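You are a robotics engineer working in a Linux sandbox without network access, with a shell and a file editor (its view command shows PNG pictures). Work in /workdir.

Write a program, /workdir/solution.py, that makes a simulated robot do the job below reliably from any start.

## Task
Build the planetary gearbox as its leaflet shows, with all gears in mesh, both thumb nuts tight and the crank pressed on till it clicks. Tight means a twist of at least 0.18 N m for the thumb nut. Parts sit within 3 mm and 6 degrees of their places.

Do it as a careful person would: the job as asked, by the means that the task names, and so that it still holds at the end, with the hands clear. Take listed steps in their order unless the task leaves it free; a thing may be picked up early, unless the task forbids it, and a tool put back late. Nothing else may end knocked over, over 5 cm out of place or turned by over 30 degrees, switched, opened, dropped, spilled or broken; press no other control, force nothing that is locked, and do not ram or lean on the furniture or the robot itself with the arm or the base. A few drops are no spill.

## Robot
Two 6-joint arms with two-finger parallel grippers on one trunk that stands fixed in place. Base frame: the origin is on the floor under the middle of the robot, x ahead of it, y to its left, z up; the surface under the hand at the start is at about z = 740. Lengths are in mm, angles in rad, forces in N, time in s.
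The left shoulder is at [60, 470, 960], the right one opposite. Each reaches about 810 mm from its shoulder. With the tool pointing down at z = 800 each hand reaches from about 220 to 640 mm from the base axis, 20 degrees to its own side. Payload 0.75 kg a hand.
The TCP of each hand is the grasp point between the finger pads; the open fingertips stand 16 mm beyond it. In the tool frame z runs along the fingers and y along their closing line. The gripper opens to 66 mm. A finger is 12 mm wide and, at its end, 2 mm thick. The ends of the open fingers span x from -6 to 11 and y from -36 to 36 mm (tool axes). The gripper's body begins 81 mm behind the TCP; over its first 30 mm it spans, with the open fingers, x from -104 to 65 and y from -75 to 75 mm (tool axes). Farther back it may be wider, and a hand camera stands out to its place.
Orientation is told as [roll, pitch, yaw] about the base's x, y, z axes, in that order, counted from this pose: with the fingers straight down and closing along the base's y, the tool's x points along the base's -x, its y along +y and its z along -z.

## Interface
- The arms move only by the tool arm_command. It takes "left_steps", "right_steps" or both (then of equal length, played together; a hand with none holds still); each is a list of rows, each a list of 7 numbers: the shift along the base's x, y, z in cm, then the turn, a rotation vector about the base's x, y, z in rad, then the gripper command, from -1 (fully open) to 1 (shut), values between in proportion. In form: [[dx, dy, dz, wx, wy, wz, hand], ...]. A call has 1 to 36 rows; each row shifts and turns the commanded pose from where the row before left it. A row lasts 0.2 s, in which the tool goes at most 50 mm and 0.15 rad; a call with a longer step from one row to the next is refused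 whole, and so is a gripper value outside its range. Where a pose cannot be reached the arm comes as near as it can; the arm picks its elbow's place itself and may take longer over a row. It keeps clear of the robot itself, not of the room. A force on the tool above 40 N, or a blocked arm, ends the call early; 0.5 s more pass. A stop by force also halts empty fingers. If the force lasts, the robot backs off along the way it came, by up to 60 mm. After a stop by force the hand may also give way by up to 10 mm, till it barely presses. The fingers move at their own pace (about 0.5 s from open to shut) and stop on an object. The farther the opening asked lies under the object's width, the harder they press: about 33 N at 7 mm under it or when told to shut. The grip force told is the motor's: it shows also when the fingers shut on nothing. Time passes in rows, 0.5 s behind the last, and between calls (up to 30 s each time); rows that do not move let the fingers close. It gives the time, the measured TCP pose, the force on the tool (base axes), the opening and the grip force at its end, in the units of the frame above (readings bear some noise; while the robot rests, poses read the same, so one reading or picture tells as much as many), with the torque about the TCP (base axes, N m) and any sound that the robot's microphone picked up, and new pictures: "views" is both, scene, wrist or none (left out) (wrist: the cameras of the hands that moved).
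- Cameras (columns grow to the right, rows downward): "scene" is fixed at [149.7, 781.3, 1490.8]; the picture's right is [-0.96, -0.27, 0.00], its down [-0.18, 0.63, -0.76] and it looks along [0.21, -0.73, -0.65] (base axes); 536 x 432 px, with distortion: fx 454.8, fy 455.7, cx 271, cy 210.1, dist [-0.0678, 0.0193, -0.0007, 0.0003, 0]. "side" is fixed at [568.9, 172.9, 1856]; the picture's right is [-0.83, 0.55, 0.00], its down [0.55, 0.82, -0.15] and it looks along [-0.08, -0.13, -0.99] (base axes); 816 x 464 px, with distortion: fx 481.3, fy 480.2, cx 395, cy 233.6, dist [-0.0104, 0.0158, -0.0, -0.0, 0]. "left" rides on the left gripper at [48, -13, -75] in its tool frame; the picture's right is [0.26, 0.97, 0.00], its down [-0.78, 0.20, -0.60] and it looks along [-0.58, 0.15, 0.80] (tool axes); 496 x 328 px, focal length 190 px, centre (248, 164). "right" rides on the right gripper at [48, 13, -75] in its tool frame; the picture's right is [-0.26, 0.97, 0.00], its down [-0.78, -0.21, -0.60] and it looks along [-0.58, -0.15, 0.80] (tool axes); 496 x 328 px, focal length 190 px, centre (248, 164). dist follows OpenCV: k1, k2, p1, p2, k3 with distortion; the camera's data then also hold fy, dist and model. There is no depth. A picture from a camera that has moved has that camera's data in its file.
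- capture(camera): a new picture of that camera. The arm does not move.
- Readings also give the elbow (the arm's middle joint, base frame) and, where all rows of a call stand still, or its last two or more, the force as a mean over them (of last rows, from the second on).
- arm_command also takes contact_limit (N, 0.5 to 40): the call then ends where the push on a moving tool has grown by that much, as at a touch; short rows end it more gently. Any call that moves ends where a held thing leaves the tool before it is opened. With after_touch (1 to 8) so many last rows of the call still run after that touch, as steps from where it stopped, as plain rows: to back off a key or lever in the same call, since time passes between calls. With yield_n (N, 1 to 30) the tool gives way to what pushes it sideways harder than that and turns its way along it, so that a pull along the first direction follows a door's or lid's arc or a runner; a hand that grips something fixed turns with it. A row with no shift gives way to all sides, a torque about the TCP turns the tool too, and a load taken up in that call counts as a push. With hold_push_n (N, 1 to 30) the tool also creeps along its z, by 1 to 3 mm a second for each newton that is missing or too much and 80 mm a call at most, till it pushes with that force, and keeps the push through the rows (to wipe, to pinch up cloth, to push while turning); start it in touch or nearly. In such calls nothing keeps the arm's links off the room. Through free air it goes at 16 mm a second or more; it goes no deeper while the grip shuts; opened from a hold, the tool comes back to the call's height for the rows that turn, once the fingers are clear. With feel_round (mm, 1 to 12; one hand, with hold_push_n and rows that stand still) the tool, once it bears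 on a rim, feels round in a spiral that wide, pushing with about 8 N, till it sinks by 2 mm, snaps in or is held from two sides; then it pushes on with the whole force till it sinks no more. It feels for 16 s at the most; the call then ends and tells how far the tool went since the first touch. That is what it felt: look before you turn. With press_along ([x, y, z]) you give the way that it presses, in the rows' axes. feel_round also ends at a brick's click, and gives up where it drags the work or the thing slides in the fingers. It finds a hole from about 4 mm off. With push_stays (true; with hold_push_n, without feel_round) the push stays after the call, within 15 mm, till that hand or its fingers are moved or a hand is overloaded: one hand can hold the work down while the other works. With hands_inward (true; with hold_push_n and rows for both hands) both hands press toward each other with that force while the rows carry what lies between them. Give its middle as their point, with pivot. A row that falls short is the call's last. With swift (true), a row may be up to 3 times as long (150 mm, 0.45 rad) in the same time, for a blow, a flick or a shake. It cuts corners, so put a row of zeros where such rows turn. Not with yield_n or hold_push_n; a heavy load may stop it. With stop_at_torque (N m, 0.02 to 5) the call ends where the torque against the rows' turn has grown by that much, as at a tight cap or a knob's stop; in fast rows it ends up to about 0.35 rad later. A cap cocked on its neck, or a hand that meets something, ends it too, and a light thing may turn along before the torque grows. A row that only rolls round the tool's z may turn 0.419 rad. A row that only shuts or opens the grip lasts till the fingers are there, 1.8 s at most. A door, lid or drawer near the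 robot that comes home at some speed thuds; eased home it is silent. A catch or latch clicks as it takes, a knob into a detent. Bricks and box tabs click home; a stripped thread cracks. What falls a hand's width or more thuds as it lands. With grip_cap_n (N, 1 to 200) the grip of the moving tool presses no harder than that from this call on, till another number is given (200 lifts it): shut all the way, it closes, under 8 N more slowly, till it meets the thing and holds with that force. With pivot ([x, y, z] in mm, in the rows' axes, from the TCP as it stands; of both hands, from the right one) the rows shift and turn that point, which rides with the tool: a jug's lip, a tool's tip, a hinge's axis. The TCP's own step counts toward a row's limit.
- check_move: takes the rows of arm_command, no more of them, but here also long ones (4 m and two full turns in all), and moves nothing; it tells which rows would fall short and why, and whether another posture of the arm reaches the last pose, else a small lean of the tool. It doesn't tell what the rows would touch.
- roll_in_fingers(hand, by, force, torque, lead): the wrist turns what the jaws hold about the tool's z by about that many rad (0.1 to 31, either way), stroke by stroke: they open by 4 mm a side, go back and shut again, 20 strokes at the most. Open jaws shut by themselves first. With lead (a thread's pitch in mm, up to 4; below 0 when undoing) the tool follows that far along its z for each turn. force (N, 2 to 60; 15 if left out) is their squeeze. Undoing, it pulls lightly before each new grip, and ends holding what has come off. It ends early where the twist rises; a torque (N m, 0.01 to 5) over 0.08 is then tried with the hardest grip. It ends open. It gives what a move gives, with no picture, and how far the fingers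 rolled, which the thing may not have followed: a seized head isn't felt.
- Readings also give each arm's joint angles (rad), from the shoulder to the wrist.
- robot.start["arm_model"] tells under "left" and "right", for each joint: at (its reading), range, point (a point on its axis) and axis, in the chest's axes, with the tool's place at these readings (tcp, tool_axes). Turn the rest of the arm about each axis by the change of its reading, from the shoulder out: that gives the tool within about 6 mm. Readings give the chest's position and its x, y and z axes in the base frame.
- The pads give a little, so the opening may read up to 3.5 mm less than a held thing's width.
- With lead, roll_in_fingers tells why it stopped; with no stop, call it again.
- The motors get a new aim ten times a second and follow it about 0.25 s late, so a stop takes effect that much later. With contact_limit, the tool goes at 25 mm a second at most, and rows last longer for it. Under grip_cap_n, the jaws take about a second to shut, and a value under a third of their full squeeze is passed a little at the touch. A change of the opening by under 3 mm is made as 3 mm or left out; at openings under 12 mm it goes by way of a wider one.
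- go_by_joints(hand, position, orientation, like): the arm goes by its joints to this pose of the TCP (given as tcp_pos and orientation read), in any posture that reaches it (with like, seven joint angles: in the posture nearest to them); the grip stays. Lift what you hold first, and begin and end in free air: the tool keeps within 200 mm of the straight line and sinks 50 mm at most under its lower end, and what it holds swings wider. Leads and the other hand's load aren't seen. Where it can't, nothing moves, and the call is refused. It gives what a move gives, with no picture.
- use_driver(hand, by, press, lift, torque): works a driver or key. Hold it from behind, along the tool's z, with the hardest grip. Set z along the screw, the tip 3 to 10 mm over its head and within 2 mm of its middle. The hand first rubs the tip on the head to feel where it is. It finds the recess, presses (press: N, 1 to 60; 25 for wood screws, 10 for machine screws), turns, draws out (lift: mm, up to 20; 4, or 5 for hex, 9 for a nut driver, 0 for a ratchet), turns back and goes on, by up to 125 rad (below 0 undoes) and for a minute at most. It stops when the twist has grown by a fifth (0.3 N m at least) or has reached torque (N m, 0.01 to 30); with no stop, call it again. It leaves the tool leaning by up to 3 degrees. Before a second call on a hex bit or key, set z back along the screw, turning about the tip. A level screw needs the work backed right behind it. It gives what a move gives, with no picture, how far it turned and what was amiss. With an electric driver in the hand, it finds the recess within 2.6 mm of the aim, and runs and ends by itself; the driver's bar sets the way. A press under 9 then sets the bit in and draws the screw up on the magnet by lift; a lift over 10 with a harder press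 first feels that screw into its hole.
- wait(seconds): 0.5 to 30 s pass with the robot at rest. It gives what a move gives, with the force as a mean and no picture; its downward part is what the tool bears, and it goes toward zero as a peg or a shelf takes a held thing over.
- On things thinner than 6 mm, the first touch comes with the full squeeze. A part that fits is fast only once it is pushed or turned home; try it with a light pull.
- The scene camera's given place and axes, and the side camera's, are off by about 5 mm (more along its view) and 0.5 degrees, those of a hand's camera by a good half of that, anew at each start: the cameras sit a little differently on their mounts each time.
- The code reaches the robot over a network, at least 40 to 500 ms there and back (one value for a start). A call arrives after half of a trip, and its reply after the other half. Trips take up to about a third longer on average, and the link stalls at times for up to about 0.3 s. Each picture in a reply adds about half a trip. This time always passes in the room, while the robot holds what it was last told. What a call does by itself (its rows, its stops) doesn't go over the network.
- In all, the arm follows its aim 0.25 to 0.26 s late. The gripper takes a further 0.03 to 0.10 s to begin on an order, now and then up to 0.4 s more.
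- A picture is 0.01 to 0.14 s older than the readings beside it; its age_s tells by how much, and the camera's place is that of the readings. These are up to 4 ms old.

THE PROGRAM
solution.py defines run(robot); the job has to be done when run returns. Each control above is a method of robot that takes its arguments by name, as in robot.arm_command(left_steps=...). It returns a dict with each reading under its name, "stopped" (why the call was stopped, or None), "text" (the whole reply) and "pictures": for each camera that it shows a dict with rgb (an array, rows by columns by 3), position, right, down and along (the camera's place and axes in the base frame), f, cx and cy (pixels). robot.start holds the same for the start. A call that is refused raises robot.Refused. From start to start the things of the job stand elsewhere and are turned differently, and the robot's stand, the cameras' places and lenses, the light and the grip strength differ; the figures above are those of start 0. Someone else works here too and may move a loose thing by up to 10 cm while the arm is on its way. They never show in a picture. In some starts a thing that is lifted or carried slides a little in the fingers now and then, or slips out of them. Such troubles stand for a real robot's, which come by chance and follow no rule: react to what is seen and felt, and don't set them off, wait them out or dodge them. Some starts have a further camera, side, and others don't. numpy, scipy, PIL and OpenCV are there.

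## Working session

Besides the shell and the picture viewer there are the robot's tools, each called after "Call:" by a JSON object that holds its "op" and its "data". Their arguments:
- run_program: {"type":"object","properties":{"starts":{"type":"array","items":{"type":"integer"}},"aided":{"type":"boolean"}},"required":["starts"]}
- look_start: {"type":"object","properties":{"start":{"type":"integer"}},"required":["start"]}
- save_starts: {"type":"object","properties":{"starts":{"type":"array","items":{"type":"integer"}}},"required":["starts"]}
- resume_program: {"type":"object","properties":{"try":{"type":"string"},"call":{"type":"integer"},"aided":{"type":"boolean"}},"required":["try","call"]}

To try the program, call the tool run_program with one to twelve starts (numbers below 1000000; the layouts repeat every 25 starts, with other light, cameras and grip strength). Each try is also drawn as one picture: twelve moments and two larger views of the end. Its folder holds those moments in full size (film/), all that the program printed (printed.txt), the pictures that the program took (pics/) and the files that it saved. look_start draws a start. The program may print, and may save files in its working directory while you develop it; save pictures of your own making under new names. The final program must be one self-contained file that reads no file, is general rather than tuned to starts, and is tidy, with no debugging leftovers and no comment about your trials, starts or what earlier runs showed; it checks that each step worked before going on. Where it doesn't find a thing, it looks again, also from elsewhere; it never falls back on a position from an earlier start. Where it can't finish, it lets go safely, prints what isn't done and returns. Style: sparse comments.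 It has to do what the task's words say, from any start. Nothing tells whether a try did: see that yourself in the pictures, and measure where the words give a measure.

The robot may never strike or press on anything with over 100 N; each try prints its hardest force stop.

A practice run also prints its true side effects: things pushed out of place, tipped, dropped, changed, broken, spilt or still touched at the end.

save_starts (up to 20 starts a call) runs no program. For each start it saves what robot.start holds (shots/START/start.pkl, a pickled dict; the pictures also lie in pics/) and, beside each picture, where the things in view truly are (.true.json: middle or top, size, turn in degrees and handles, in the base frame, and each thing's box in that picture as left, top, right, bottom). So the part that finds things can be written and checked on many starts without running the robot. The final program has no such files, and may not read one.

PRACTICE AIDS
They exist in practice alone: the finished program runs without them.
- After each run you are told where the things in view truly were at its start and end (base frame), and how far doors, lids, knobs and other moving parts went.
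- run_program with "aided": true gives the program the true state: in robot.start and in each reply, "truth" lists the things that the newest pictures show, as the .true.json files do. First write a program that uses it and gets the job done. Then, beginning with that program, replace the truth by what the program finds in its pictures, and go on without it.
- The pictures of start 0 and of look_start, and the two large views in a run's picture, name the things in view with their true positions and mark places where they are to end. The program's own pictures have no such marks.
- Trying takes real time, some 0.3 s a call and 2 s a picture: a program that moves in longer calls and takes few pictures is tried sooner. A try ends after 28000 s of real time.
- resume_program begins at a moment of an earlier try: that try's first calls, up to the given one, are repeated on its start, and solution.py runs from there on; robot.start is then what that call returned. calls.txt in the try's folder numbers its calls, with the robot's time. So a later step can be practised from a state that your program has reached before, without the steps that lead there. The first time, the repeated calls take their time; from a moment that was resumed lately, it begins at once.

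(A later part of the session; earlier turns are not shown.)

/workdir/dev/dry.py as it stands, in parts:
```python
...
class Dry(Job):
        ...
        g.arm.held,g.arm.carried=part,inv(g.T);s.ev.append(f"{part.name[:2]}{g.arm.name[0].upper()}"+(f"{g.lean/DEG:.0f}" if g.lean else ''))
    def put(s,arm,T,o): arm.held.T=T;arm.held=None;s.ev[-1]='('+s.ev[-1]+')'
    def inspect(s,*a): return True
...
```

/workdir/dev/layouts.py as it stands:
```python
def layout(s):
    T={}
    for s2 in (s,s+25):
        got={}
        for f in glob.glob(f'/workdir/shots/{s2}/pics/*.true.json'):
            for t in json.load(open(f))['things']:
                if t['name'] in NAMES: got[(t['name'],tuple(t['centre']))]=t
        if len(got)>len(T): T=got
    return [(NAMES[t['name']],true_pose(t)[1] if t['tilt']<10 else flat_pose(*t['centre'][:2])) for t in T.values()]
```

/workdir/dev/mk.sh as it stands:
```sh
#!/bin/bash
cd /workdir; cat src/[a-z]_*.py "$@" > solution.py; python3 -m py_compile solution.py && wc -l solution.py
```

```bash
cd /workdir; cat src/e_arm.py; cat dev/wrap.py dev/t8.py
```

```text
# ---------------------------------------------------------------- the hand

OPEN, TIP = 66.0, 16.0
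SEEN_AT = np.array([0.0, -0.48, 1.0])


def prism(profile, y0, y1):
    return np.array([[x, y, z] for y in (y0, y1) for x, z in profile], float)


# Convex blocks in the tool's axes; a finger's y counts from its pad.
FINGER = [np.vstack([prism([(-2.5, 16), (8, 16)], 0, 1.6), prism([(-21.5, -40), (19.5, -40)], 5.3, 25)]),
          prism([(19, -39), (25, -47), (27.6, -52), (27.6, -57), (24, -60.5), (19, -61), (-24, -61), (-21.5, -40)], 6, 25),
          prism([(20, -60), (22, -78), (-24, -78), (-24, -60)], 6, 26)]
BODY = [prism([(-40, -79), (40, -79), (40, -150), (-40, -150)], -76, 76),
        prism([(-104, -81), (-40, -81), (-40, -150), (-110, -150)], -28, 28),
        prism([(38, -70), (66, -78), (70, -130), (38, -130)], -36, 36)]
OUTLINE = np.vstack([(block + [0, OPEN / 2, 0]) * [1, side, 1] for block in FINGER for side in (-1, 1)]
                    + [np.linspace(a, b, 6) for block in BODY for a, b in itertools.combinations(block, 2)])
# The front and the top of the robot's deck, with the margin that the robot keeps from it.
DECK = np.array([161.0, 882.0])
FINGER_PLANES, BODY_PLANES = ([np.unique(ConvexHull(b).equations.round(4), axis=0) for b in part] for part in (FINGER, BODY))


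def hand_gap(T, width, points, enough=15.0):
    """How far the points stay from the hand with its tool at T."""
    P = apply(inv(T), points)
    P[:, 1] = np.abs(P[:, 1])
    beside = P[(P[:, 1] < width / 2 + 26 + enough) & (np.abs(P[:, 0]) < 28 + enough) & (P[:, 2] < TIP + enough)] - [0, width / 2, 0]
    behind = P[P[:, 2] < enough - 70]
    low = apply(T, np.vstack(BODY))[:, 2].min() - TABLE - 10
    return min(low, *((Q @ planes[:, :3].T + planes[:, 3]).max(1).min(initial=enough)
                      for Q, blocks in ((beside, FINGER_PLANES), (behind, BODY_PLANES)) for planes in blocks))


class FingerLines:
    """The long straight edges of the open fingers, as the hand's camera sees them."""
    paint = "black"

    def __init__(self, width):
        rows = []
        for a, b, out in (([8.95, 3.07, 12], [15.5, 16.69, -20], 1), ([-4.07, 0.6, 11], [-18.15, 4.34, -30], -1)):
            for side in (-1, 1):
                P = (np.linspace(a, b, 32) + [0, width / 2, 0]) * [1, side, 1]
                rows.append(np.c_[P, np.tile(np.r_[unit(P[-1] - P[0]), out, 0.5 * out * side, 0], (32, 1))])
        self.rows = np.vstack(rows)

    def outline(self, eye):
        return self.rows[:, :3], self.rows[:, 3:6], self.rows[:, 6:], np.ones(len(self.rows), bool)


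# ---------------------------------------------------------------- the arms

class Trouble(Exception):
    pass


class Arm:
    """One arm. Poses are true ones as far as its calibration knows; q are joint readings."""
    LOW = np.array([-2.9, -1.7, 0.4, -2.9, 0.16, -2.98])
    HIGH = np.array([2.9, 1.21, 2.95, 2.9, 2.12, 2.98])
    PLAY = np.array([5.5, 12.5, 5, 2, 2, 4.5]) * 1e-3
    STIFFNESS = np.array([150, 200, 170, 100, 150, 10])
    # Doubts of the calibration: joint zeros, the shoulder's place, the hand's seat.
    DOUBT = np.r_[np.full(6, 2.5 * DEG), np.full(3, 3.0), np.full(3, 1.5), np.full(3, 0.4 * DEG)]

    def __init__(self, robot, name):
        self.robot, self.name = robot, name
        self.side = -1 if name == "left" else 1
        self.shoulder = np.array([60.0, -470.0 * self.side, 960.0])
        self.errors = np.zeros(len(self.DOUBT))
        self.grip, self.clicked = -1.0, False
        # The held part, its grasp, its pose in the tool's frame as last seen and as gripped, and where it lay.
        self.held = self.grasp = self.carried = self.gripped = self.taken_from = None
        self.take(robot.start)
        self.mount = self.told_mount = inv(self.reading) @ Picture(robot.start["pictures"][name]).read
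        self.forget_aim()

    def take(self, reply):
        turn = Rotation.from_euler("xyz", reply[self.name + "_orientation"]).as_matrix()
        self.reading = pose(reply[self.name + "_tcp_pos"], turn @ DOWN)
        self.q = self.joints(self.reading)
        self.width = reply[self.name + "_gripper_width"]
        self.force = np.array(reply[self.name + "_ft_force"])
        self.twist = -np.dot(reply[self.name + "_ft_torque"], self.reading[:3, 2])
        self.clicked |= any(sound in str(reply.get("heard")) for sound in ("snap", "click"))
        self.reply = reply

    @staticmethod
    def lifted(q):
        """The aim that leaves the joints at q under the arm's own weight."""
        upper, fore = 60 * np.cos(q[1]) + 300 * np.sin(q[1]), 300 * np.sin(q[1] + q[2])
        return q - 1e-3 * np.array([0, 0.065 * (upper + fore) - 9, 0.04 * fore - 4, 0, 0, 0])

    def forget_aim(self, lost=False):
        """After a stop the robot aims at where the arm is, or else the aim is lost till the next free move.
        The lag is each joint's, falling and rising."""
        self.aim, self.lag, self.lost = self.lifted(self.q), np.array([self.PLAY, -self.PLAY]), lost

    def forward(self, q):
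        R = rot_z(self.side * q[0]) @ rot_y(q[1])
        p = self.shoulder + R @ [60, 0, 300]
        R = R @ rot_y(q[2])
        wrist = p + 300 * R[:, 2]
        R = R @ rot_z(self.side * q[3]) @ rot_y(q[4]) @ rot_z(self.side * q[5])
        return pose(wrist + 200 * R[:, 2], R)

    def joints(self, T):
        w = T[:3, 3] - 200 * T[:3, 2] - self.shoulder
        upper, crook = np.hypot(60, 300), np.arctan2(60, 300)
        bend = np.arccos(np.clip((w @ w - upper ** 2 - 300 ** 2) / (600 * upper), -1, 1))
        lift = np.arctan2(norm(w[:2]), w[2]) - np.arctan2(300 * np.sin(bend), upper + 300 * np.cos(bend))
        M = (rot_z(heading(w)) @ rot_y(lift + bend)).T @ T[:3, :3]
        return np.array([self.side * heading(w), lift - crook, bend + crook, self.side * heading(M[:, 2]),
                         np.arccos(np.clip(M[2, 2], -1, 1)), self.side * np.arctan2(M[2, 1], -M[2, 0])])

    def tool_at(self, q, errors=None):
        e = self.errors if errors is None else errors
        return nudged(shifted(self.forward(q + e[:6]), e[6:9]), e[9:15])

    @property
    def tool(self):
        return self.tool_at(self.q)

    def solve(self, T):
        e = self.errors
        return self.joints(shifted(T, -e[6:9]) @ inv(nudged(np.eye(4), e[9:15]))) - e[:6]

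    def room(self, T):
        """How far the joints stay from their ends at T, in rad, or the hand from the deck; below zero it is out of reach."""
        q = self.solve(T)
        return min((q - self.LOW).min(), (self.HIGH - q).min(), self.deck_gap(q) / 250 if T[0, 3] < 340 else np.inf)

    def deck_gap(self, q):
        return (apply(self.forward(q), OUTLINE)[:, ::2] - DECK).max(1).min() - 6

    def too_far(self, T):
        q = self.solve(T)
        return q[1] > self.HIGH[1] or q[2] < self.LOW[2] or q[4] > self.HIGH[4]

    def straight(self, q0, q1, shares):
        p0, p1 = self.forward(q0)[:3, 3], self.forward(q1)[:3, 3]
        return [self.joints(pose(p0 + s * (p1 - p0), self.forward(q0 + s * (q1 - q0))[:3, :3])) for s in shares]

    def path(self, poses, pace):
        """Joint readings row by row, straight from pose to pose and eased at both ends."""
        rows, q0 = [], self.q
        for T in poses:
            q1 = self.solve(T)
            move = offset(self.forward(q0), self.forward(q1))
            n = int(max(norm(move[:3]) / pace, norm(move[3:]) / 0.11, abs(q1[5] - q0[5]) / 0.11)) + 1
            steps = np.r_[0.4, np.ones(n - 1), 0.7, 0.3] if n > 1 else np.ones(1)
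            rows += self.straight(q0, q1, np.cumsum(steps) / steps.sum())
            q0 = q1
        return rows

    def go(self, *poses, pace=32.0, free=True, **options):
        """Moves through the poses, aiming beyond each joint's friction. Tells why it stopped, if it did."""
        aims, last, way = [], self.q, np.zeros(6)
        for q in self.path(poses, pace):
            moves = np.abs(q - last) > 4e-4
            way = np.where(moves, np.sign(q - last), way)
            last = np.where(moves, q, last)
            aims.append(self.lifted(q) - self.lag.mean(0) + way * (self.lag[0] - self.lag[1]) / 2)
        before = self.q
        stopped = self.play(aims, **options)
        if free and not stopped:
            self.learn(way, np.abs(self.q - before).max() > 0.05)
        return stopped

    def learn(self, way, far):
        if far:
            self.lag = 0.4 * self.lag + 0.6 * np.array([self.PLAY, -self.PLAY])
        seen = self.lifted(self.q) - self.aim
        miss = seen - np.select([way < 0, way > 0], self.lag, np.clip(seen, *self.lag[::-1]))
        if self.lost or norm(offset(self.forward(self.q), self.forward(self.q - miss))[:3]) > 25:
            self.aim, self.lost = self.aim + miss, far
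            return
        self.lag = self.lag + miss * (0.3 if far else np.where([way < 0, way > 0], 0.45, 0.2)) * (way != 0)
        middle = self.lag.mean(0)
        play = np.clip((self.lag[0] - self.lag[1]) / 2, 0.4 * self.PLAY, 1.8 * self.PLAY)
        self.lag = np.array([middle + play, middle - play])

    def play(self, aims, still=1, **options):
        rows, A = [], self.forward(self.aim)
        for q in aims:
            B = self.forward(q)
            shift, turn = B[:3, 3] - A[:3, 3], rotvec(B[:3, :3] @ A[:3, :3].T)
            n = int(max(norm(shift) / 48, norm(turn) / 0.145)) + 1
            rows += [[*(shift / n / 10), *(turn / n), self.grip]] * n
            A = B
        rows += [[0, 0, 0, 0, 0, 0, self.grip]] * still
        for k in range(0, len(rows), 36):
            self.take(self.robot.arm_command(**{self.name + "_steps": rows[k:k + 36]}, **options))
            short = next((why for key, why in self.reply.items() if "out of reach" in key), None)
            if self.reply["stopped"] or short:
                self.forget_aim(lost=bool(short))
                return self.reply["stopped"] or short
        self.aim = aims[-1] if aims else self.aim
        return None

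    def roll(self, angle, **options):
        """Turns the tool about its z by the last joint alone."""
        n = int(abs(angle) / 0.144) + 1
        return self.play([self.aim + np.eye(6)[5] * self.side * angle * k / n for k in range(1, n + 1)], **options)

    def rolled(self, T, angle):
        """T turned about its z till the last joint stands at that angle."""
        return T @ pose(R=rot_z(angle - self.side * self.solve(T)[5]))

    def rest(self, T=None, push=0.0):
        """Aims so that the arm would rest at T, or where it is, pushing straight down with that force."""
        q = self.q if T is None else self.solve(T)
        lever = np.array([self.forward(q + step)[2, 3] for step in 1e-3 * np.eye(6)]) - self.forward(q)[2, 3]
        return self.play([self.lifted(q) - self.lag.mean(0) - push * lever / self.STIFFNESS], still=2)

    def feel(self):
        """Feels round for the way down, and tells whether it came to bear."""
        bears = self.play([], still=5, hold_push_n=5, feel_round=4)
        if not bears:
            self.forget_aim(lost=True)
            self.go(shifted(self.tool, 30 * UP), pace=8, free=False)
        return bool(bears)

    def miss(self, T):
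        return T[:3, 3] - self.tool[:3, 3]

    def descend(self, T, across=0.6, height=1.2, tries=7):
        """Comes down to T again and again till it is met, so that the joints bear the way they will go on."""
        for _ in range(tries):
            miss = self.miss(T)
            if norm(miss[:2]) < across and abs(miss[2]) < height and norm(offset(self.tool, T)[3:]) < 0.02:
                break
            stopped = self.go(shifted(T, 9 * UP), T, pace=5)
            if stopped:
                raise Trouble(f"the {self.name} hand was stopped: {stopped}")

    def set_opening(self, width):
        self.grip = float(np.clip(1 - 2 * width / OPEN, -1, 1))

    def open_to(self, width, **options):
        self.set_opening(width)
        return self.play([], still=3, **options)

    def look(self):
        return self.view(self.robot.capture(camera=self.name)["pictures"][self.name])

    def view(self, shot):
        """A picture of the hand's camera, with its place and with the fingers masked."""
        pic = Picture(shot)
        pic.arm, pic.q = self, self.joints(pic.read @ inv(self.told_mount))
        hidden = np.zeros(pic.free.shape, np.uint8)
        for side in (-1, 1):
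            for block, margin in zip(FINGER, (4, 9, 12)):
                uv = pic.project(apply(inv(self.mount), (block + [0, self.width / 2, 0]) * [1, side, 1]))
                hull = cv2.convexHull(np.clip(uv, -3000, 3000).round().astype(np.int32))
                cv2.fillConvexPoly(hidden, hull, 1)
                cv2.polylines(hidden, [hull], True, 1, margin)
        pic.free = 1 - hidden.astype(np.float32)
        v, u = np.nonzero(pic.free[::4, ::4])
        eye = pic.eye
        rays = pic.rays(4 * np.c_[u, v]) @ eye[:3, :3].T
        x = eye[0, 3] + rays[:, 0] * (eye[2, 3] - TABLE) / np.maximum(-rays[:, 2], 1e-3)
        near = (x > 250) & (x < 660)
        if near.sum() > 400:
            pic.balance(pic.raw[4 * v[near], 4 * u[near]])
        return pic

    def eye(self, q, errors=None):
        return self.tool_at(q, errors) @ self.mount

    def find_mount(self, shots):
        """Where the camera sits, from how the open fingers show in its pictures."""
        lines, told = [(FingerLines(self.width), np.eye(4))], inv(self.told_mount)
        spread, found = [3, 3, 3, 0.001, 0.001, 0.001], []
        for shot in shots:
            pic = Picture(shot)
            fits = [fit_pose(pic, lines, nudged(told, [x, y, 0, 0, 0, 0]), spread, reaches=(10, 5, 2), prior=told)
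                    for x, y in ((0, 0), (4, 0), (-4, 0), (0, 4), (0, -4))]
            best = max(fits, key=lambda fit: fit.score)
            if best.score > 0.55:
                found.append(offset(told, best.T))
        if found:
            self.mount = inv(nudged(told, np.median(found, 0)))

    def viewpoint(self, point, distance, turn=0.0, lean=0.0):
        """A tool pose within reach that shows the point clear of the fingers, or None."""
        out = heading(point - self.shoulder)
        for tilt in np.arange(lean, 56 * DEG, 5 * DEG):
            R = rot_z(out) @ rot_y(-tilt) @ rot_z(turn - out) @ DOWN
            T = pose(point - R @ apply(self.mount, distance * unit(SEEN_AT)), R)
            if self.room(T) > 0.05:
                return T
        return None


# ======== dev only ========
import pickle, time, os, traceback, sys
np.set_printoptions(precision=2, suppress=True, linewidth=200)
LOG = []
def rec(kind, **kw):
    if not OUT: OUT.append(open('log.pkl','wb'))
    LOG.append(dict(kind=kind, **kw));pickle.dump(LOG[-1],OUT[0]);del LOG[:-60]
OUT=[]
class Abort(Exception): pass
LIMIT=[1700]
class Proxy:
    def __init__(s, robot):
        s._r, s.start, s.Refused, s.n, s.truth, s.t = robot, robot.start, robot.Refused, 0, {}, 0
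    def __getattr__(s, name):
        f = getattr(s._r, name)
        def call(**kw):
            if s.n>LIMIT[0]: raise Abort()
            r = f(**kw); s.n += 1; s.t = r.get('t', s.t)
            rec('call', name=name, args=kw, reply=r, n=s.n)
            return r
        return call
_go = Arm.go
def go(self, *poses, **kw):
    b = dict(q0=self.q.copy(), aim0=self.aim.copy(), lag=self.lag.copy(), want=self.solve(poses[-1]))
    out = _go(self, *poses, **kw)
    rec('go', hand=self.name, q=self.q.copy(), aim=self.aim.copy(), miss=self.tool[:3, 3] - poses[-1][:3, 3], free=kw.get('free', True) and not out, **b)
    return out
Arm.go = go
def dump():
    OUT[0].flush()

NAMES={'gearbox base':'base','thrust bearing':'bearing','pulley carrier':'green','geared carrier':'red','ring gear':'ring','planet gear':'planet','sun gear':'sun','bridge bar':'bridge','thumb nut':'nut','hand crank':'crank'}
def truth(name, near):
    for e in LOG[::-1][:40]:
        T=[t for t in (e.get('reply') or {}).get('truth') or [] if NAMES.get(t['name'])==name and norm(np.array(t['centre'])-near)<40]
        if T:
            t=min(T,key=lambda t:norm(np.array(t['centre'])-near));return f"{t['centre']} yaw {t['yaw']} tilt {t['tilt']} z {t['foot_top_z']}"
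_fit=fit_pose
def fit_pose(pic, parts, T, spread, screens=(), *a, **kw):
    f=_fit(pic, parts, T, spread, screens, *a, **kw)
    nm=lambda s:next((n for n in SHAPES if SHAPES[n] is s),'?')
    if DEBUG[0]: rec('fit',n=PROXY[0].n,who=sys._getframe(1).f_code.co_name,parts=[(nm(s),p) for s,p in parts],T0=T,T=f.T,score=f.score,share=f.share,count=f.count,info=f.info,spread=spread,screens=[(nm(s),p) for s,p in screens],eye=pic.eye if pic.arm else None,mount=pic.arm.mount if pic.arm else None)
    return f
DEBUG=[False];PROXY=[None]
def save_state(B,tag=''):
    keep=B.robot
    class P(pickle.Pickler):
        def persistent_id(s,o):
            if o is keep: return 'robot'
            if isinstance(o,Shape): return next(n for n in SHAPES if SHAPES[n] is o)
        def reducer_override(s,o):
            if type(o).__name__ in CLASSES and type(o) is globals()[type(o).__name__]:
                return dict,([('__cls',type(o).__name__)],),None,None,iter((k,v) for k,v in o.__dict__.items() if k!='reply')
            return NotImplemented
    P(open(f'state{keep.n}.pkl','wb')).dump(B)
CLASSES=('Bench','Job','Arm','Part','Sighting','Fit','Grasp')
def load_state(path,robot):
    class U(pickle.Unpickler):
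        def persistent_load(s,i): return robot if i=='robot' else SHAPES[i]
    memo={}
    def fix(o):
        if id(o) in memo: return memo[id(o)][1]
        if isinstance(o,dict) and '__cls' in o:
            n=object.__new__(globals()[o['__cls']]);memo[id(o)]=(o,n)
            for k,v in o.items():
                if k!='__cls': setattr(n,k,fix(v))
            return n
        if isinstance(o,list): return [fix(v) for v in o]
        if isinstance(o,tuple): return tuple(fix(v) for v in o)
        if isinstance(o,dict): return {k:fix(v) for k,v in o.items()}
        return o
    return fix(U(open(path,'rb')).load())
def hook(cls,name,after=None,before=None):
    f=getattr(cls,name)
    def g(self,*a,**k):
        if before: before(self,*a,**k)
        r=f(self,*a,**k)
        if after: after(self,r,*a,**k)
        return r
    setattr(cls,name,g)
LINES=[];SHORT=[]
def note(*a,loud=False):
    s=f'[{PROXY[0].n}] '+' '.join(str(x) for x in a);LINES.append(s);rec('note',text=s,n=PROXY[0].n)
    open('notes.txt','a').write(s+'\n')
    if loud: SHORT.append(s)
def r1(x): return np.round(x,1)
hook(Bench,'pick',lambda B,r,p,g:note('pick',p.name,g.arm.name,'lean',round(g.lean/DEG),'at',r1(p.T[:3,3]),'w',g.arm.width,'cost',r1(g.cost)))
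hook(Bench,'put',lambda B,r,a,T:note('put',r1(T[:3,3])))
hook(Bench,'search',lambda B,r,*a,**k:note('search',len(B.parts),[n for n in COUNT if len(B.named(n))!=COUNT[n]],loud=len(B.parts)!=17))
hook(Bench,'lower',lambda B,r,a,T:note('lower',a.held and a.held.name,'short',r1(r),'miss',r1(a.miss(T)[:2]),'F',a.force))
hook(Job,'insert',lambda B,r,p,g:note('inserted',p.name,r1((inv(B.base.T)@g.arm.tool@g.arm.carried)[:3,3]-r[:3,3])))
def _seated(B,r,a,p):
    f=max((e for e in LOG[-3:] if e['kind']=='fit'),key=lambda e:e['score']);o=offset(p.T,f['eye']@f['T'])
    note('stands',p.name,r1(o[2]),r,'score %.2f'%f['score'],r1(o[:2]),truth(p.name,p.middle),loud=not r)
hook(Job,'is_seated',_seated)
_learn=Arm.learn
def learn(s,way,far):
    a=s.aim;_learn(s,way,far)
    if s.aim is not a: d=(s.forward(s.aim)-s.forward(a))[:3,3];note('reaim',r1(d),loud=norm(d)>20)
Arm.learn=learn
_t=Job.tighten
def tighten(arm,drag):
    r=_t(arm,drag);note('tighten',round(r,2),'drag',round(drag,2));return r
Job.tighten=staticmethod(tighten)
_ch=Bench.check_hold
def check_hold(B,arm,pic):
    g=arm.gripped;_ch(B,arm,pic)
    if arm.gripped is not g: d=offset(pose([2.6,0,12]),arm.gripped@inv(g)@pose([2.6,0,12]));note('slid',arm.held.name,r1(d[:3]),r1(d[3:]/DEG),loud=True)
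Bench.check_hold=check_hold
_play=Arm.play
def play(self,aims,still=1,**o):
    r=_play(self,aims,still,**o)
    if r and 'torque grew' not in r: note('STOP',r[:130],loud='feel_round' not in o)
    if 'feel_round' in o: note('feel',[l for l in self.reply['text'].split('\n') if 'first touch' in l],r is None,loud=False);SHORT.append(f'[{PROXY[0].n}] feel '+self.held.name)
    if self.reply.get('heard'): note('heard',self.reply['heard'],self.force,loud=True)
    return r
Arm.play=play
_init=Trouble.__init__
Trouble.__init__=lambda s,m:(note('TROUBLE',m,loud=isinstance(m,str)),_init(s,m))[1]
FIRST=[0];RESUME=[None]
def run(robot):
    robot=PROXY[0]=Proxy(robot);rec('start',reply=robot.start)
    try:
        job=load_state(RESUME[0],robot) if RESUME[0] else Job(robot)
        if RESUME[0]: robot.n=int(RESUME[0].split('state')[-1][:-4]);DEBUG[0]=True
        to_do=[("finding the parts",job.survey),("placing the base",job.bring_base)]
        for name in ORDER: to_do+=[(f"the {name}", functools.partial(job.build, name))]+[("tightening the nut", job.screw_down)]*(name=="nut")
        try:
            for k in range(getattr(job,'k',0),len(to_do)):
                note('STEP',k,to_do[k][0]);job.attempt(to_do[k][1]);DEBUG[0]=True;job.k=k+1;save_state(job)
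                if k==0: note('crank',[(p.rest,r1(p.T[:2,3]),round(yaw_of(p.T)/DEG)) for p in job.named('crank')],'leaflet',r1(job.leaflet[0]),r1(job.leaflet[-23]))
            SHORT.append('DONE')
        except Abort: SHORT.append('ABORTED at '+to_do[k][0]);return
        except Trouble as e: SHORT.append(f'FAILED at {to_do[k][0]}: {e}')
        job.retire()
    finally:
        dump();print(' | '.join(SHORT)[-900:])
```

```bash
cd /workdir; cat src/c_parts.py src/f_find.py
```

```text
# ---------------------------------------------------------------- the parts

STUD_X, STUD_TOP = 62.0, 92.0
PLATE = np.array([77.3, 54.3])
PINS = np.array([polar(30, k * 2 * PI / 3) for k in range(3)])
CARRIERS = ("green", "red")


def cuboid(x, y, z0, z1):
    return slab([(-x, -y), (x, -y), (x, y), (-x, y)], z0, z1)


def teeth(height):
    return around(tooth(11.5, 17.1, 2.2, 0.6, height, 1.4, 0.9), 12)


def carrier_arms(z0, z1):
    return around(slab([(5, -12), (5, 12), (37.3, -6.3), (37.3, 6.3)], z0, z1), 3)


def at_pins(z0, z1):
    return [(x, y, 5, z0, z1) for x, y, _ in PINS]


def at_studs(r, z0, z1):
    return [(x, 0, r, z0, z1) for x in (-STUD_X, STUD_X)]


SHAPES = dict(
    base=Shape(None, [*at_studs(8.6, 10, 31), *at_studs(2.5, 31, 82), *at_studs(2.5, 82, STUD_TOP), (0, 0, 4.8, 10, 65)],
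               [cuboid(*PLATE, 4, 10)], spacing=2.5),
    bearing=Shape(None, [(0, 0, 11.8, 0, 3.1), (0, 0, 10.6, 3.1, 5.9), (0, 0, 11.8, 5.9, 9)],
                  bores=[(0, 0, 5.3, 0, 8), (0, 0, 6, 8, 9)], spacing=1.0),
    planet=Shape("yellow", [(0, 0, 12, 0, 14)], teeth(14), [(0, 0, 5.2, 0, 14)], spacing=1.3),
    ring=Shape("blue", [(0, 0, 54.5, 0, 20), *at_studs(8.3, 0, 20)], around(tooth(48.3, 43, 3.1, 0.7, 20, 1.8, 0.6), 36),
               [(0, 0, 47.8, 0, 20), *at_studs(3.9, 0, 20)], spacing=2.2),
    green=Shape("green", [(0, 0, 23.7, 0, 12), (0, 0, 16, 12, 17)], carrier_arms(12, 17), [(0, 0, 5.2, 0, 17)], at_pins(17, 29)),
    red=Shape("red", [(0, 0, 12, 0, 15), (0, 0, 16, 15, 20)], carrier_arms(15, 20) + teeth(16), [(0, 0, 5.2, 0, 20)], at_pins(20, 32.2)),
    sun=Shape(None, [(0, 0, 12, 0, 15), (0, 0, 9, 15, 25), (0, 0, 6, 25, 36)], teeth(15), spacing=1.3),
    bridge=Shape("glossy black", [], [cuboid(72, 18, 0, 8)], [(0, 0, 9.5, 0, 8), *at_studs(3.2, 0, 8)], spacing=2.0),
    nut=Shape("glossy black", [(0, 0, 12.5, 4, 14)], [], [(0, 0, 3.3, 0, 14)], [(0, 0, 8, 0, 4)], spacing=1.0),
    crank=Shape("orange", [(0, 0, 12, 0, 11.5), (34.2, 0, 8.2, 0, 7.8), (34.2, 0, 7, 7.8, 30.4)],
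                [slab([(8, -8.4), (8, 8.4), (34.2, -8.2), (34.2, 8.2)], 0, 7.8)], [(0, 0, 6.4, 0, 11.5)], spacing=1.2))
PERIOD = dict(base=PI, bearing=0, planet=PI / 6, ring=PI, green=2 * PI / 3, red=2 * PI / 3, sun=PI / 6, bridge=PI, nut=0, crank=2 * PI)
COUNT = dict(base=1, bearing=1, planet=6, ring=2, green=1, red=1, sun=1, bridge=1, nut=2, crank=1)
# How the parts can lie on the table: upright, but the crank also on either side.
RESTS = {name: [np.eye(4)] for name in SHAPES}
RESTS["crank"] += [pose([0, 0, 12], rot_y(6.8 * DEG) @ rot([side * 92 * DEG, 0, 0])) for side in (-1, 1)]


# ---------------------------------------------------------------- finding things

AREA = np.array([[200.0, -700.0], [840.0, 620.0]])
GRID = 2.5
LEAFLET_HALF = 212.0


def top_view(pic, image, height, box):
    """The image laid on a level plane, with x down the rows, and where that is valid."""
    x, y = (np.arange(a, b, GRID) for a, b in box.T)
    P = np.dstack([*np.meshgrid(x, y, indexing="ij"), np.full((len(x), len(y)), TABLE + height)])
    eye = pic.eye
    Q = apply(inv(eye), P)
    uv = pic.project(Q)
    steep = eye[2, 3] - P[..., 2] > 0.5 * norm(Q, axis=2)
    valid = (steep & (Q[..., 2] > 20) & pic.inside(uv)) * (sample(pic.free, uv) > 0.9)
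    return sample(image, uv), valid.astype(np.float32)


def correlate(image, kernel):
    return cv2.filter2D(image, -1, kernel.astype(np.float32), borderType=cv2.BORDER_CONSTANT)


def mean_under(image, valid, kernel, least):
    seen = correlate(valid, kernel)
    return np.where(seen > least * kernel.sum(), correlate(image * valid, kernel) / np.maximum(seen, 1e-3), np.nan)


def grid_round(radius, yaw):
    steps = np.arange(-int(radius / GRID), int(radius / GRID) + 1) * GRID
    return np.dstack([*np.meshgrid(steps, steps, indexing="ij"), np.zeros((len(steps),) * 2)]) @ rot_z(yaw)


@functools.lru_cache(None)
def stencil(name, rest, yaw):
    """Masks of a part from above, and of the table round it."""
    shape = SHAPES[name]
    flat = grid_round(norm(np.maximum(-shape.low, shape.high)[:2]) + 22, yaw)
    inside = np.any([shape.holds(apply(inv(RESTS[name][rest]), flat + z * UP)) for z in range(2, 30, 2)], 0)
    away = cv2.distanceTransform((~inside).astype(np.uint8), cv2.DIST_L2, 3) * GRID
    return inside, (away > 7) & (away < 16)


def window(mask, pad):
    i, j = np.nonzero(mask)
    return np.s_[max(i.min() - pad, 0):i.max() + pad, max(j.min() - pad, 0):j.max() + pad]


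def plate_scores(pic, box):
    """How well the picture's edges follow the base plate's outline, for each yaw."""
    grey, valid = top_view(pic, pic.rgb.mean(2), 5, box)
    valid = cv2.erode(valid, np.ones((3, 3)))
    if valid.any():
        part = window(valid, 15)
        dy, dx = cv2.split(slopes(cv2.GaussianBlur(grey[part], (0, 0), 0.7)))
        edge = ((dx + 1j * dy) ** 2 / (dx ** 2 + dy ** 2 + 0.012 ** 2)) * valid[part]
        for yaw in np.arange(0, PI, 7.5 * DEG):
            x, y, _ = np.abs(grid_round(100, yaw)).transpose(2, 0, 1)
            ends, sides = (np.abs(x - 78) < 5) & (y < 52), (np.abs(y - 55) < 5) & (x < 75)
            along = correlate((edge * np.exp(-2j * yaw)).real.astype(np.float32), 1.0 * ends - sides)
            yield part, 0, yaw, 1.8 * along / (ends | sides).sum()


def stencil_scores(pic, name, box):
    """How well the picture's paint fills the part's outline with bare table round it."""
    layers = np.dstack([pic.paint(SHAPES[name].paint or "metal"), pic.paint("table")])
    layers, valid = top_view(pic, layers, min(0.6 * SHAPES[name].high[2], 14), box)
    solid = cv2.erode(layers[..., 0] * valid, np.ones((3, 3))) > 0.6
    if solid.sum() > 8:
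        part = window(solid, len(stencil(name, 0, 0.0)[0]) // 2)
        paint, table = cv2.split(layers[part])
        yaws = np.arange(0, PERIOD[name], 12 * DEG) if PERIOD[name] > 1 else [0.0]
        for rest, yaw in itertools.product(range(len(RESTS[name])), yaws):
            inside, outside = stencil(name, rest, yaw)
            clutter = mean_under(paint + 0.6 * (1 - table), valid[part], outside, 0.35)
            yield part, rest, yaw, mean_under(paint, valid[part], inside, 0.55) - clutter


def candidates(pic, name, box):
    """Rough footings at which the picture may show such a part."""
    best = np.zeros((*np.ceil((box[1] - box[0]) / GRID).astype(int), 3))
    for part, rest, yaw, score in plate_scores(pic, box) if name == "base" else stencil_scores(pic, name, box):
        better = score > best[part][..., 0]
        best[part][better] = np.c_[score[better], np.tile([rest, yaw], (better.sum(), 1))]
    clear = int(max(SHAPES[name].high[0], 22) / GRID)
    for _ in range(COUNT[name] + 2):
        i, j = np.unravel_index(best[..., 0].argmax(), best.shape[:2])
        score, rest, yaw = best[i, j]
        if score < 0.45:
            break
        yield flat_pose(*(box[0] + GRID * np.array([i, j])), yaw=yaw), int(rest), score
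        best[max(i - clear, 0):i + clear + 1, max(j - clear, 0):j + clear + 1, 0] = 0


class Sighting:
    """A part on the table in one picture; the fit is that of its footing, a level frame."""

    def __init__(self, pic, name, rest, fit):
        self.arm, self.q, self.name, self.rest, self.fit = pic.arm, pic.q, name, rest, fit
        self.weight = max(fit.score - 0.3, 0) * fit.share * min(1.0, 250 / norm(fit.T[:3, 3]))

    @property
    def T(self):
        return self.arm.eye(self.q) @ self.fit.T

    @property
    def spot(self):
        """Where the line of sight meets the table."""
        eye, p = self.arm.eye(self.q)[:3, 3], self.T[:3, 3]
        return (eye + (p - eye) * (eye[2] - TABLE) / (eye[2] - p[2]))[:2]


def sight(pic, name, footing, rest, doubt, reaches=(7, 4, 2), screens=()):
    """The best fit of a part near that footing; doubt is that of its height, in mm."""
    parts, back = [(SHAPES[name], RESTS[name][rest])], inv(pic.eye)
    spread = [20, 20, doubt, doubt * 0.006, doubt * 0.006, 0.3]
    starts = [flat_pose(0, 0, 0, a) for a in ((0, -0.17, 0.17) if PERIOD[name] == PI / 6 else (0,))]
    if name == "bearing":
        starts += [pose(polar(3, a)) for a in np.arange(4) * PI / 2]
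    screens = [(shape, back @ T) for shape, T in screens]
    fits = [fit_pose(pic, parts, back @ footing @ start, spread, screens, reaches, back @ on_table(footing) @ start) for start in starts]
    return Sighting(pic, name, rest, max(fits, key=lambda fit: fit.score))


def detect(pic, names, doubt, near=None, within=320.0):
    centre = pic.eye[:2, 3] if near is None else near[:2]
    box = np.clip([centre - within, centre + within], *AREA)
    for name in names:
        for footing, rest, rough in candidates(pic, name, box):
            seen = sight(pic, name, footing, rest, doubt)
            seen.weight *= min(rough, 0.8) / 0.8
            if seen.weight > 0.03:
                yield seen


def gather(sightings, gate):
    """Groups sightings by part, the best supported group first."""
    groups = []
    for seen in sorted(sightings, key=lambda s: -s.weight):
        spot = seen.spot
        for group, centre in groups:
            if group[0].name == seen.name and norm(spot - centre) < gate:
                group.append(seen)
                break
        else:
            groups.append(([seen], spot))
    return sorted((group for group, _ in groups), key=lambda group: -sum(s.weight for s in group))


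def choose(groups, wanted):
    """The best groups, so many of each name, that don't stand in one another. Painted parts go first."""
    chosen = []
    for group in sorted(groups, key=lambda g: g[0].name in ("sun", "bearing")):
        name, T = group[0].name, group[0].T
        if sum(g[0].name == name for g in chosen) < wanted.get(name, 0) and not any(overlap(name, T, g[0].name, g[0].T) for g in chosen):
            chosen.append(group)
    return chosen


def overlap(name, T, other, U):
    def covers(name, T, point):
        p = apply(inv(T), point)[:2]
        return ((p > SHAPES[name].low[:2] - 8) & (p < SHAPES[name].high[:2] + 8)).all()
    return covers(name, T, U[:3, 3]) or covers(other, U, T[:3, 3])


def calibrate(arms, groups, rounds=4):
    """Finds the arms' errors from groups of sightings of parts that stood still. Gives their footings."""
    m = len(Arm.DOUBT)
    places = np.array([[*g[0].spot, yaw_of(g[0].T)] for g in groups])
    for k in range(rounds):
        size = m * len(arms) + places.size
        H = np.diag(np.r_[np.tile(Arm.DOUBT, len(arms)), np.tile([100, 100, 1.0], len(groups))] ** -2.0)
        b = -H @ np.r_[np.concatenate([arm.errors for arm in arms]), np.zeros(places.size)]
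        for i, group in enumerate(groups):
            for seen in (s for s in group if s.rest == group[0].rest):
                arm, T = seen.arm, seen.T
                twist = wrap(yaw_of(T) - places[i, 2], PERIOD[seen.name] or 1e-9)
                r = offset(flat_pose(*places[i, :2], yaw=yaw_of(T) - twist), T)
                J = np.zeros((6, size))
                first = m * arms.index(arm)
                for j, step in enumerate(np.diag(Arm.DOUBT * 1e-3)):
                    J[:, first + j] = offset(T, arm.eye(seen.q, arm.errors + step) @ seen.fit.T) / step[j]
                first = m * len(arms) + 3 * i
                J[:3, first:first + 2], J[5, first + 2] = -T[:2, :3].T, -1
                local = np.r_[np.full(3, 0.6 + 0.004 * norm(seen.fit.T[:3, 3])), np.full(3, 0.4 * DEG)]
                W = np.linalg.inv(np.linalg.inv(seen.fit.info * 40 / seen.fit.count + 1e-6 * np.eye(6)) + np.diag(local ** 2))
                W /= 1 + (r @ W @ r) / (12 * 4 ** max(rounds - 2 - k, 0))
                H += J.T @ W @ J
                b -= J.T @ W @ r
        step = np.linalg.solve(H, b)
        for a, arm in enumerate(arms):
            arm.errors = arm.errors + step[m * a:m * a + m]
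        places += step[m * len(arms):].reshape(-1, 3)
    return [flat_pose(x, y, yaw=yaw) for x, y, yaw in places]


def mosaic(pics, paint, box):
    views = [top_view(pic, pic.paint(paint), 0, box) for pic in pics]
    return sum(image * valid for image, valid in views) / np.maximum(sum(valid for _, valid in views), 1)


def find_edge(pics):
    """The x of the table's near edge."""
    box = np.array([[200.0, -260.0], [360.0, 260.0]])
    bare = np.percentile(mosaic(pics, "table", box), 60, axis=1)
    return box[0, 0] + GRID * np.flatnonzero(np.r_[True, bare < 0.5 * bare.max()])[-1]


def find_leaflet(pics):
    """The middle of the leaflet's lower edge, with x pointing behind it, or None."""
    paper = mosaic(pics, "paper", AREA)[int(350 / GRID):]
    best = 0.25, None
    for yaw in np.arange(-40, 41, 2) * DEG:
        x, y, _ = grid_round(LEAFLET_HALF + 35, yaw).transpose(2, 0, 1)
        on = (x > 0) & (x < 22) & (np.abs(y) < LEAFLET_HALF)
        off = (x > -25) & (x < 10) & (np.abs(y) < LEAFLET_HALF + 25) & ~on
        score = correlate(paper, on / on.sum() - off / off.sum())
        i, j = np.unravel_index(score.argmax(), score.shape)
        if score[i, j] > best[0]:
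            best = score[i, j], flat_pose(*(AREA[0] + [350, 0] + GRID * np.array([i, j])), yaw=yaw)
    return best[1]
```

```bash
cd /workdir; sed -i 's/def put(s,arm,T,o)/def put(s,arm,T)/' dev/dry.py; dev/mk.sh; nproc; for k in "20 0" "15 23" "24 18" "1 2"; do (timeout 500 python3 dev/dry.py $k 2>&1 | cut -c1-400) & done; wait
```

```text
1805 solution.py
2
15 17 18s [baser-22 40] beL (grR-12) grR riL plR plR plR reR riL plR plR (plR-12) plR suR brL nuL (nuL-12) nuL (crL29) crL
23 17 24s (plR) (plL) [basel0 30] beL grR riL plR plL plR reR riL plR (plR-22) plR (plR12) plR suR brL nuL nuL (crR-29) crR
24 17 23s (beR) (plL-12) (brL) [basel-40 -160] beR (grR35) grR riL plR plL plR reR riL!6+4(room0.15) plR (plR-12) plR (plR-40) plR suR brL nuL (nuL-12) nuL (crR21) crR
18 17 24s (plR) [basel-12 30] beR (grR-12) grR riL plR plR plR reR riL plR plR (plR-22) plR suR brL nuL (nuL-44) nuL (crL-12) (crL29) crL
1 17 24s (brR) [baser-12 -160] (beR-44) beR grR riL plR plR plR reL riL plR (plR-12) plR (plR-22) plR suR brR nuL nuL (crR29) crR
2 17 28s (suR) (brL) [basel0 -160] (beR-29) beR (grR-22) grR riL plR plR plR reR riL (plR-12) plR (plL-12) plL (plR-35) plR suR brL nuL (nuL-22) nuL (crR-44) crR
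20 17 26s (grR) (brR) [basel0 50] beL grR riL plR plR plR (reL-12) reL riL plL (plR12) plR (plR22) plR (suR-12) suR brR nuL nuL (crR) (crR21) crR
0 17 35s (reR) (plR) (suR) (brL) [basel0 -130] beR (grR-29) grR riL plR plR plR reR riL plR (plL-12) plL (plR-35) plR suR brL nuL (nuL-22) nuL (crR29) crR
```

```bash
cd /workdir; dev/mk.sh dev/wrap.py dev/t8.py
```

```text
1944 solution.py
```

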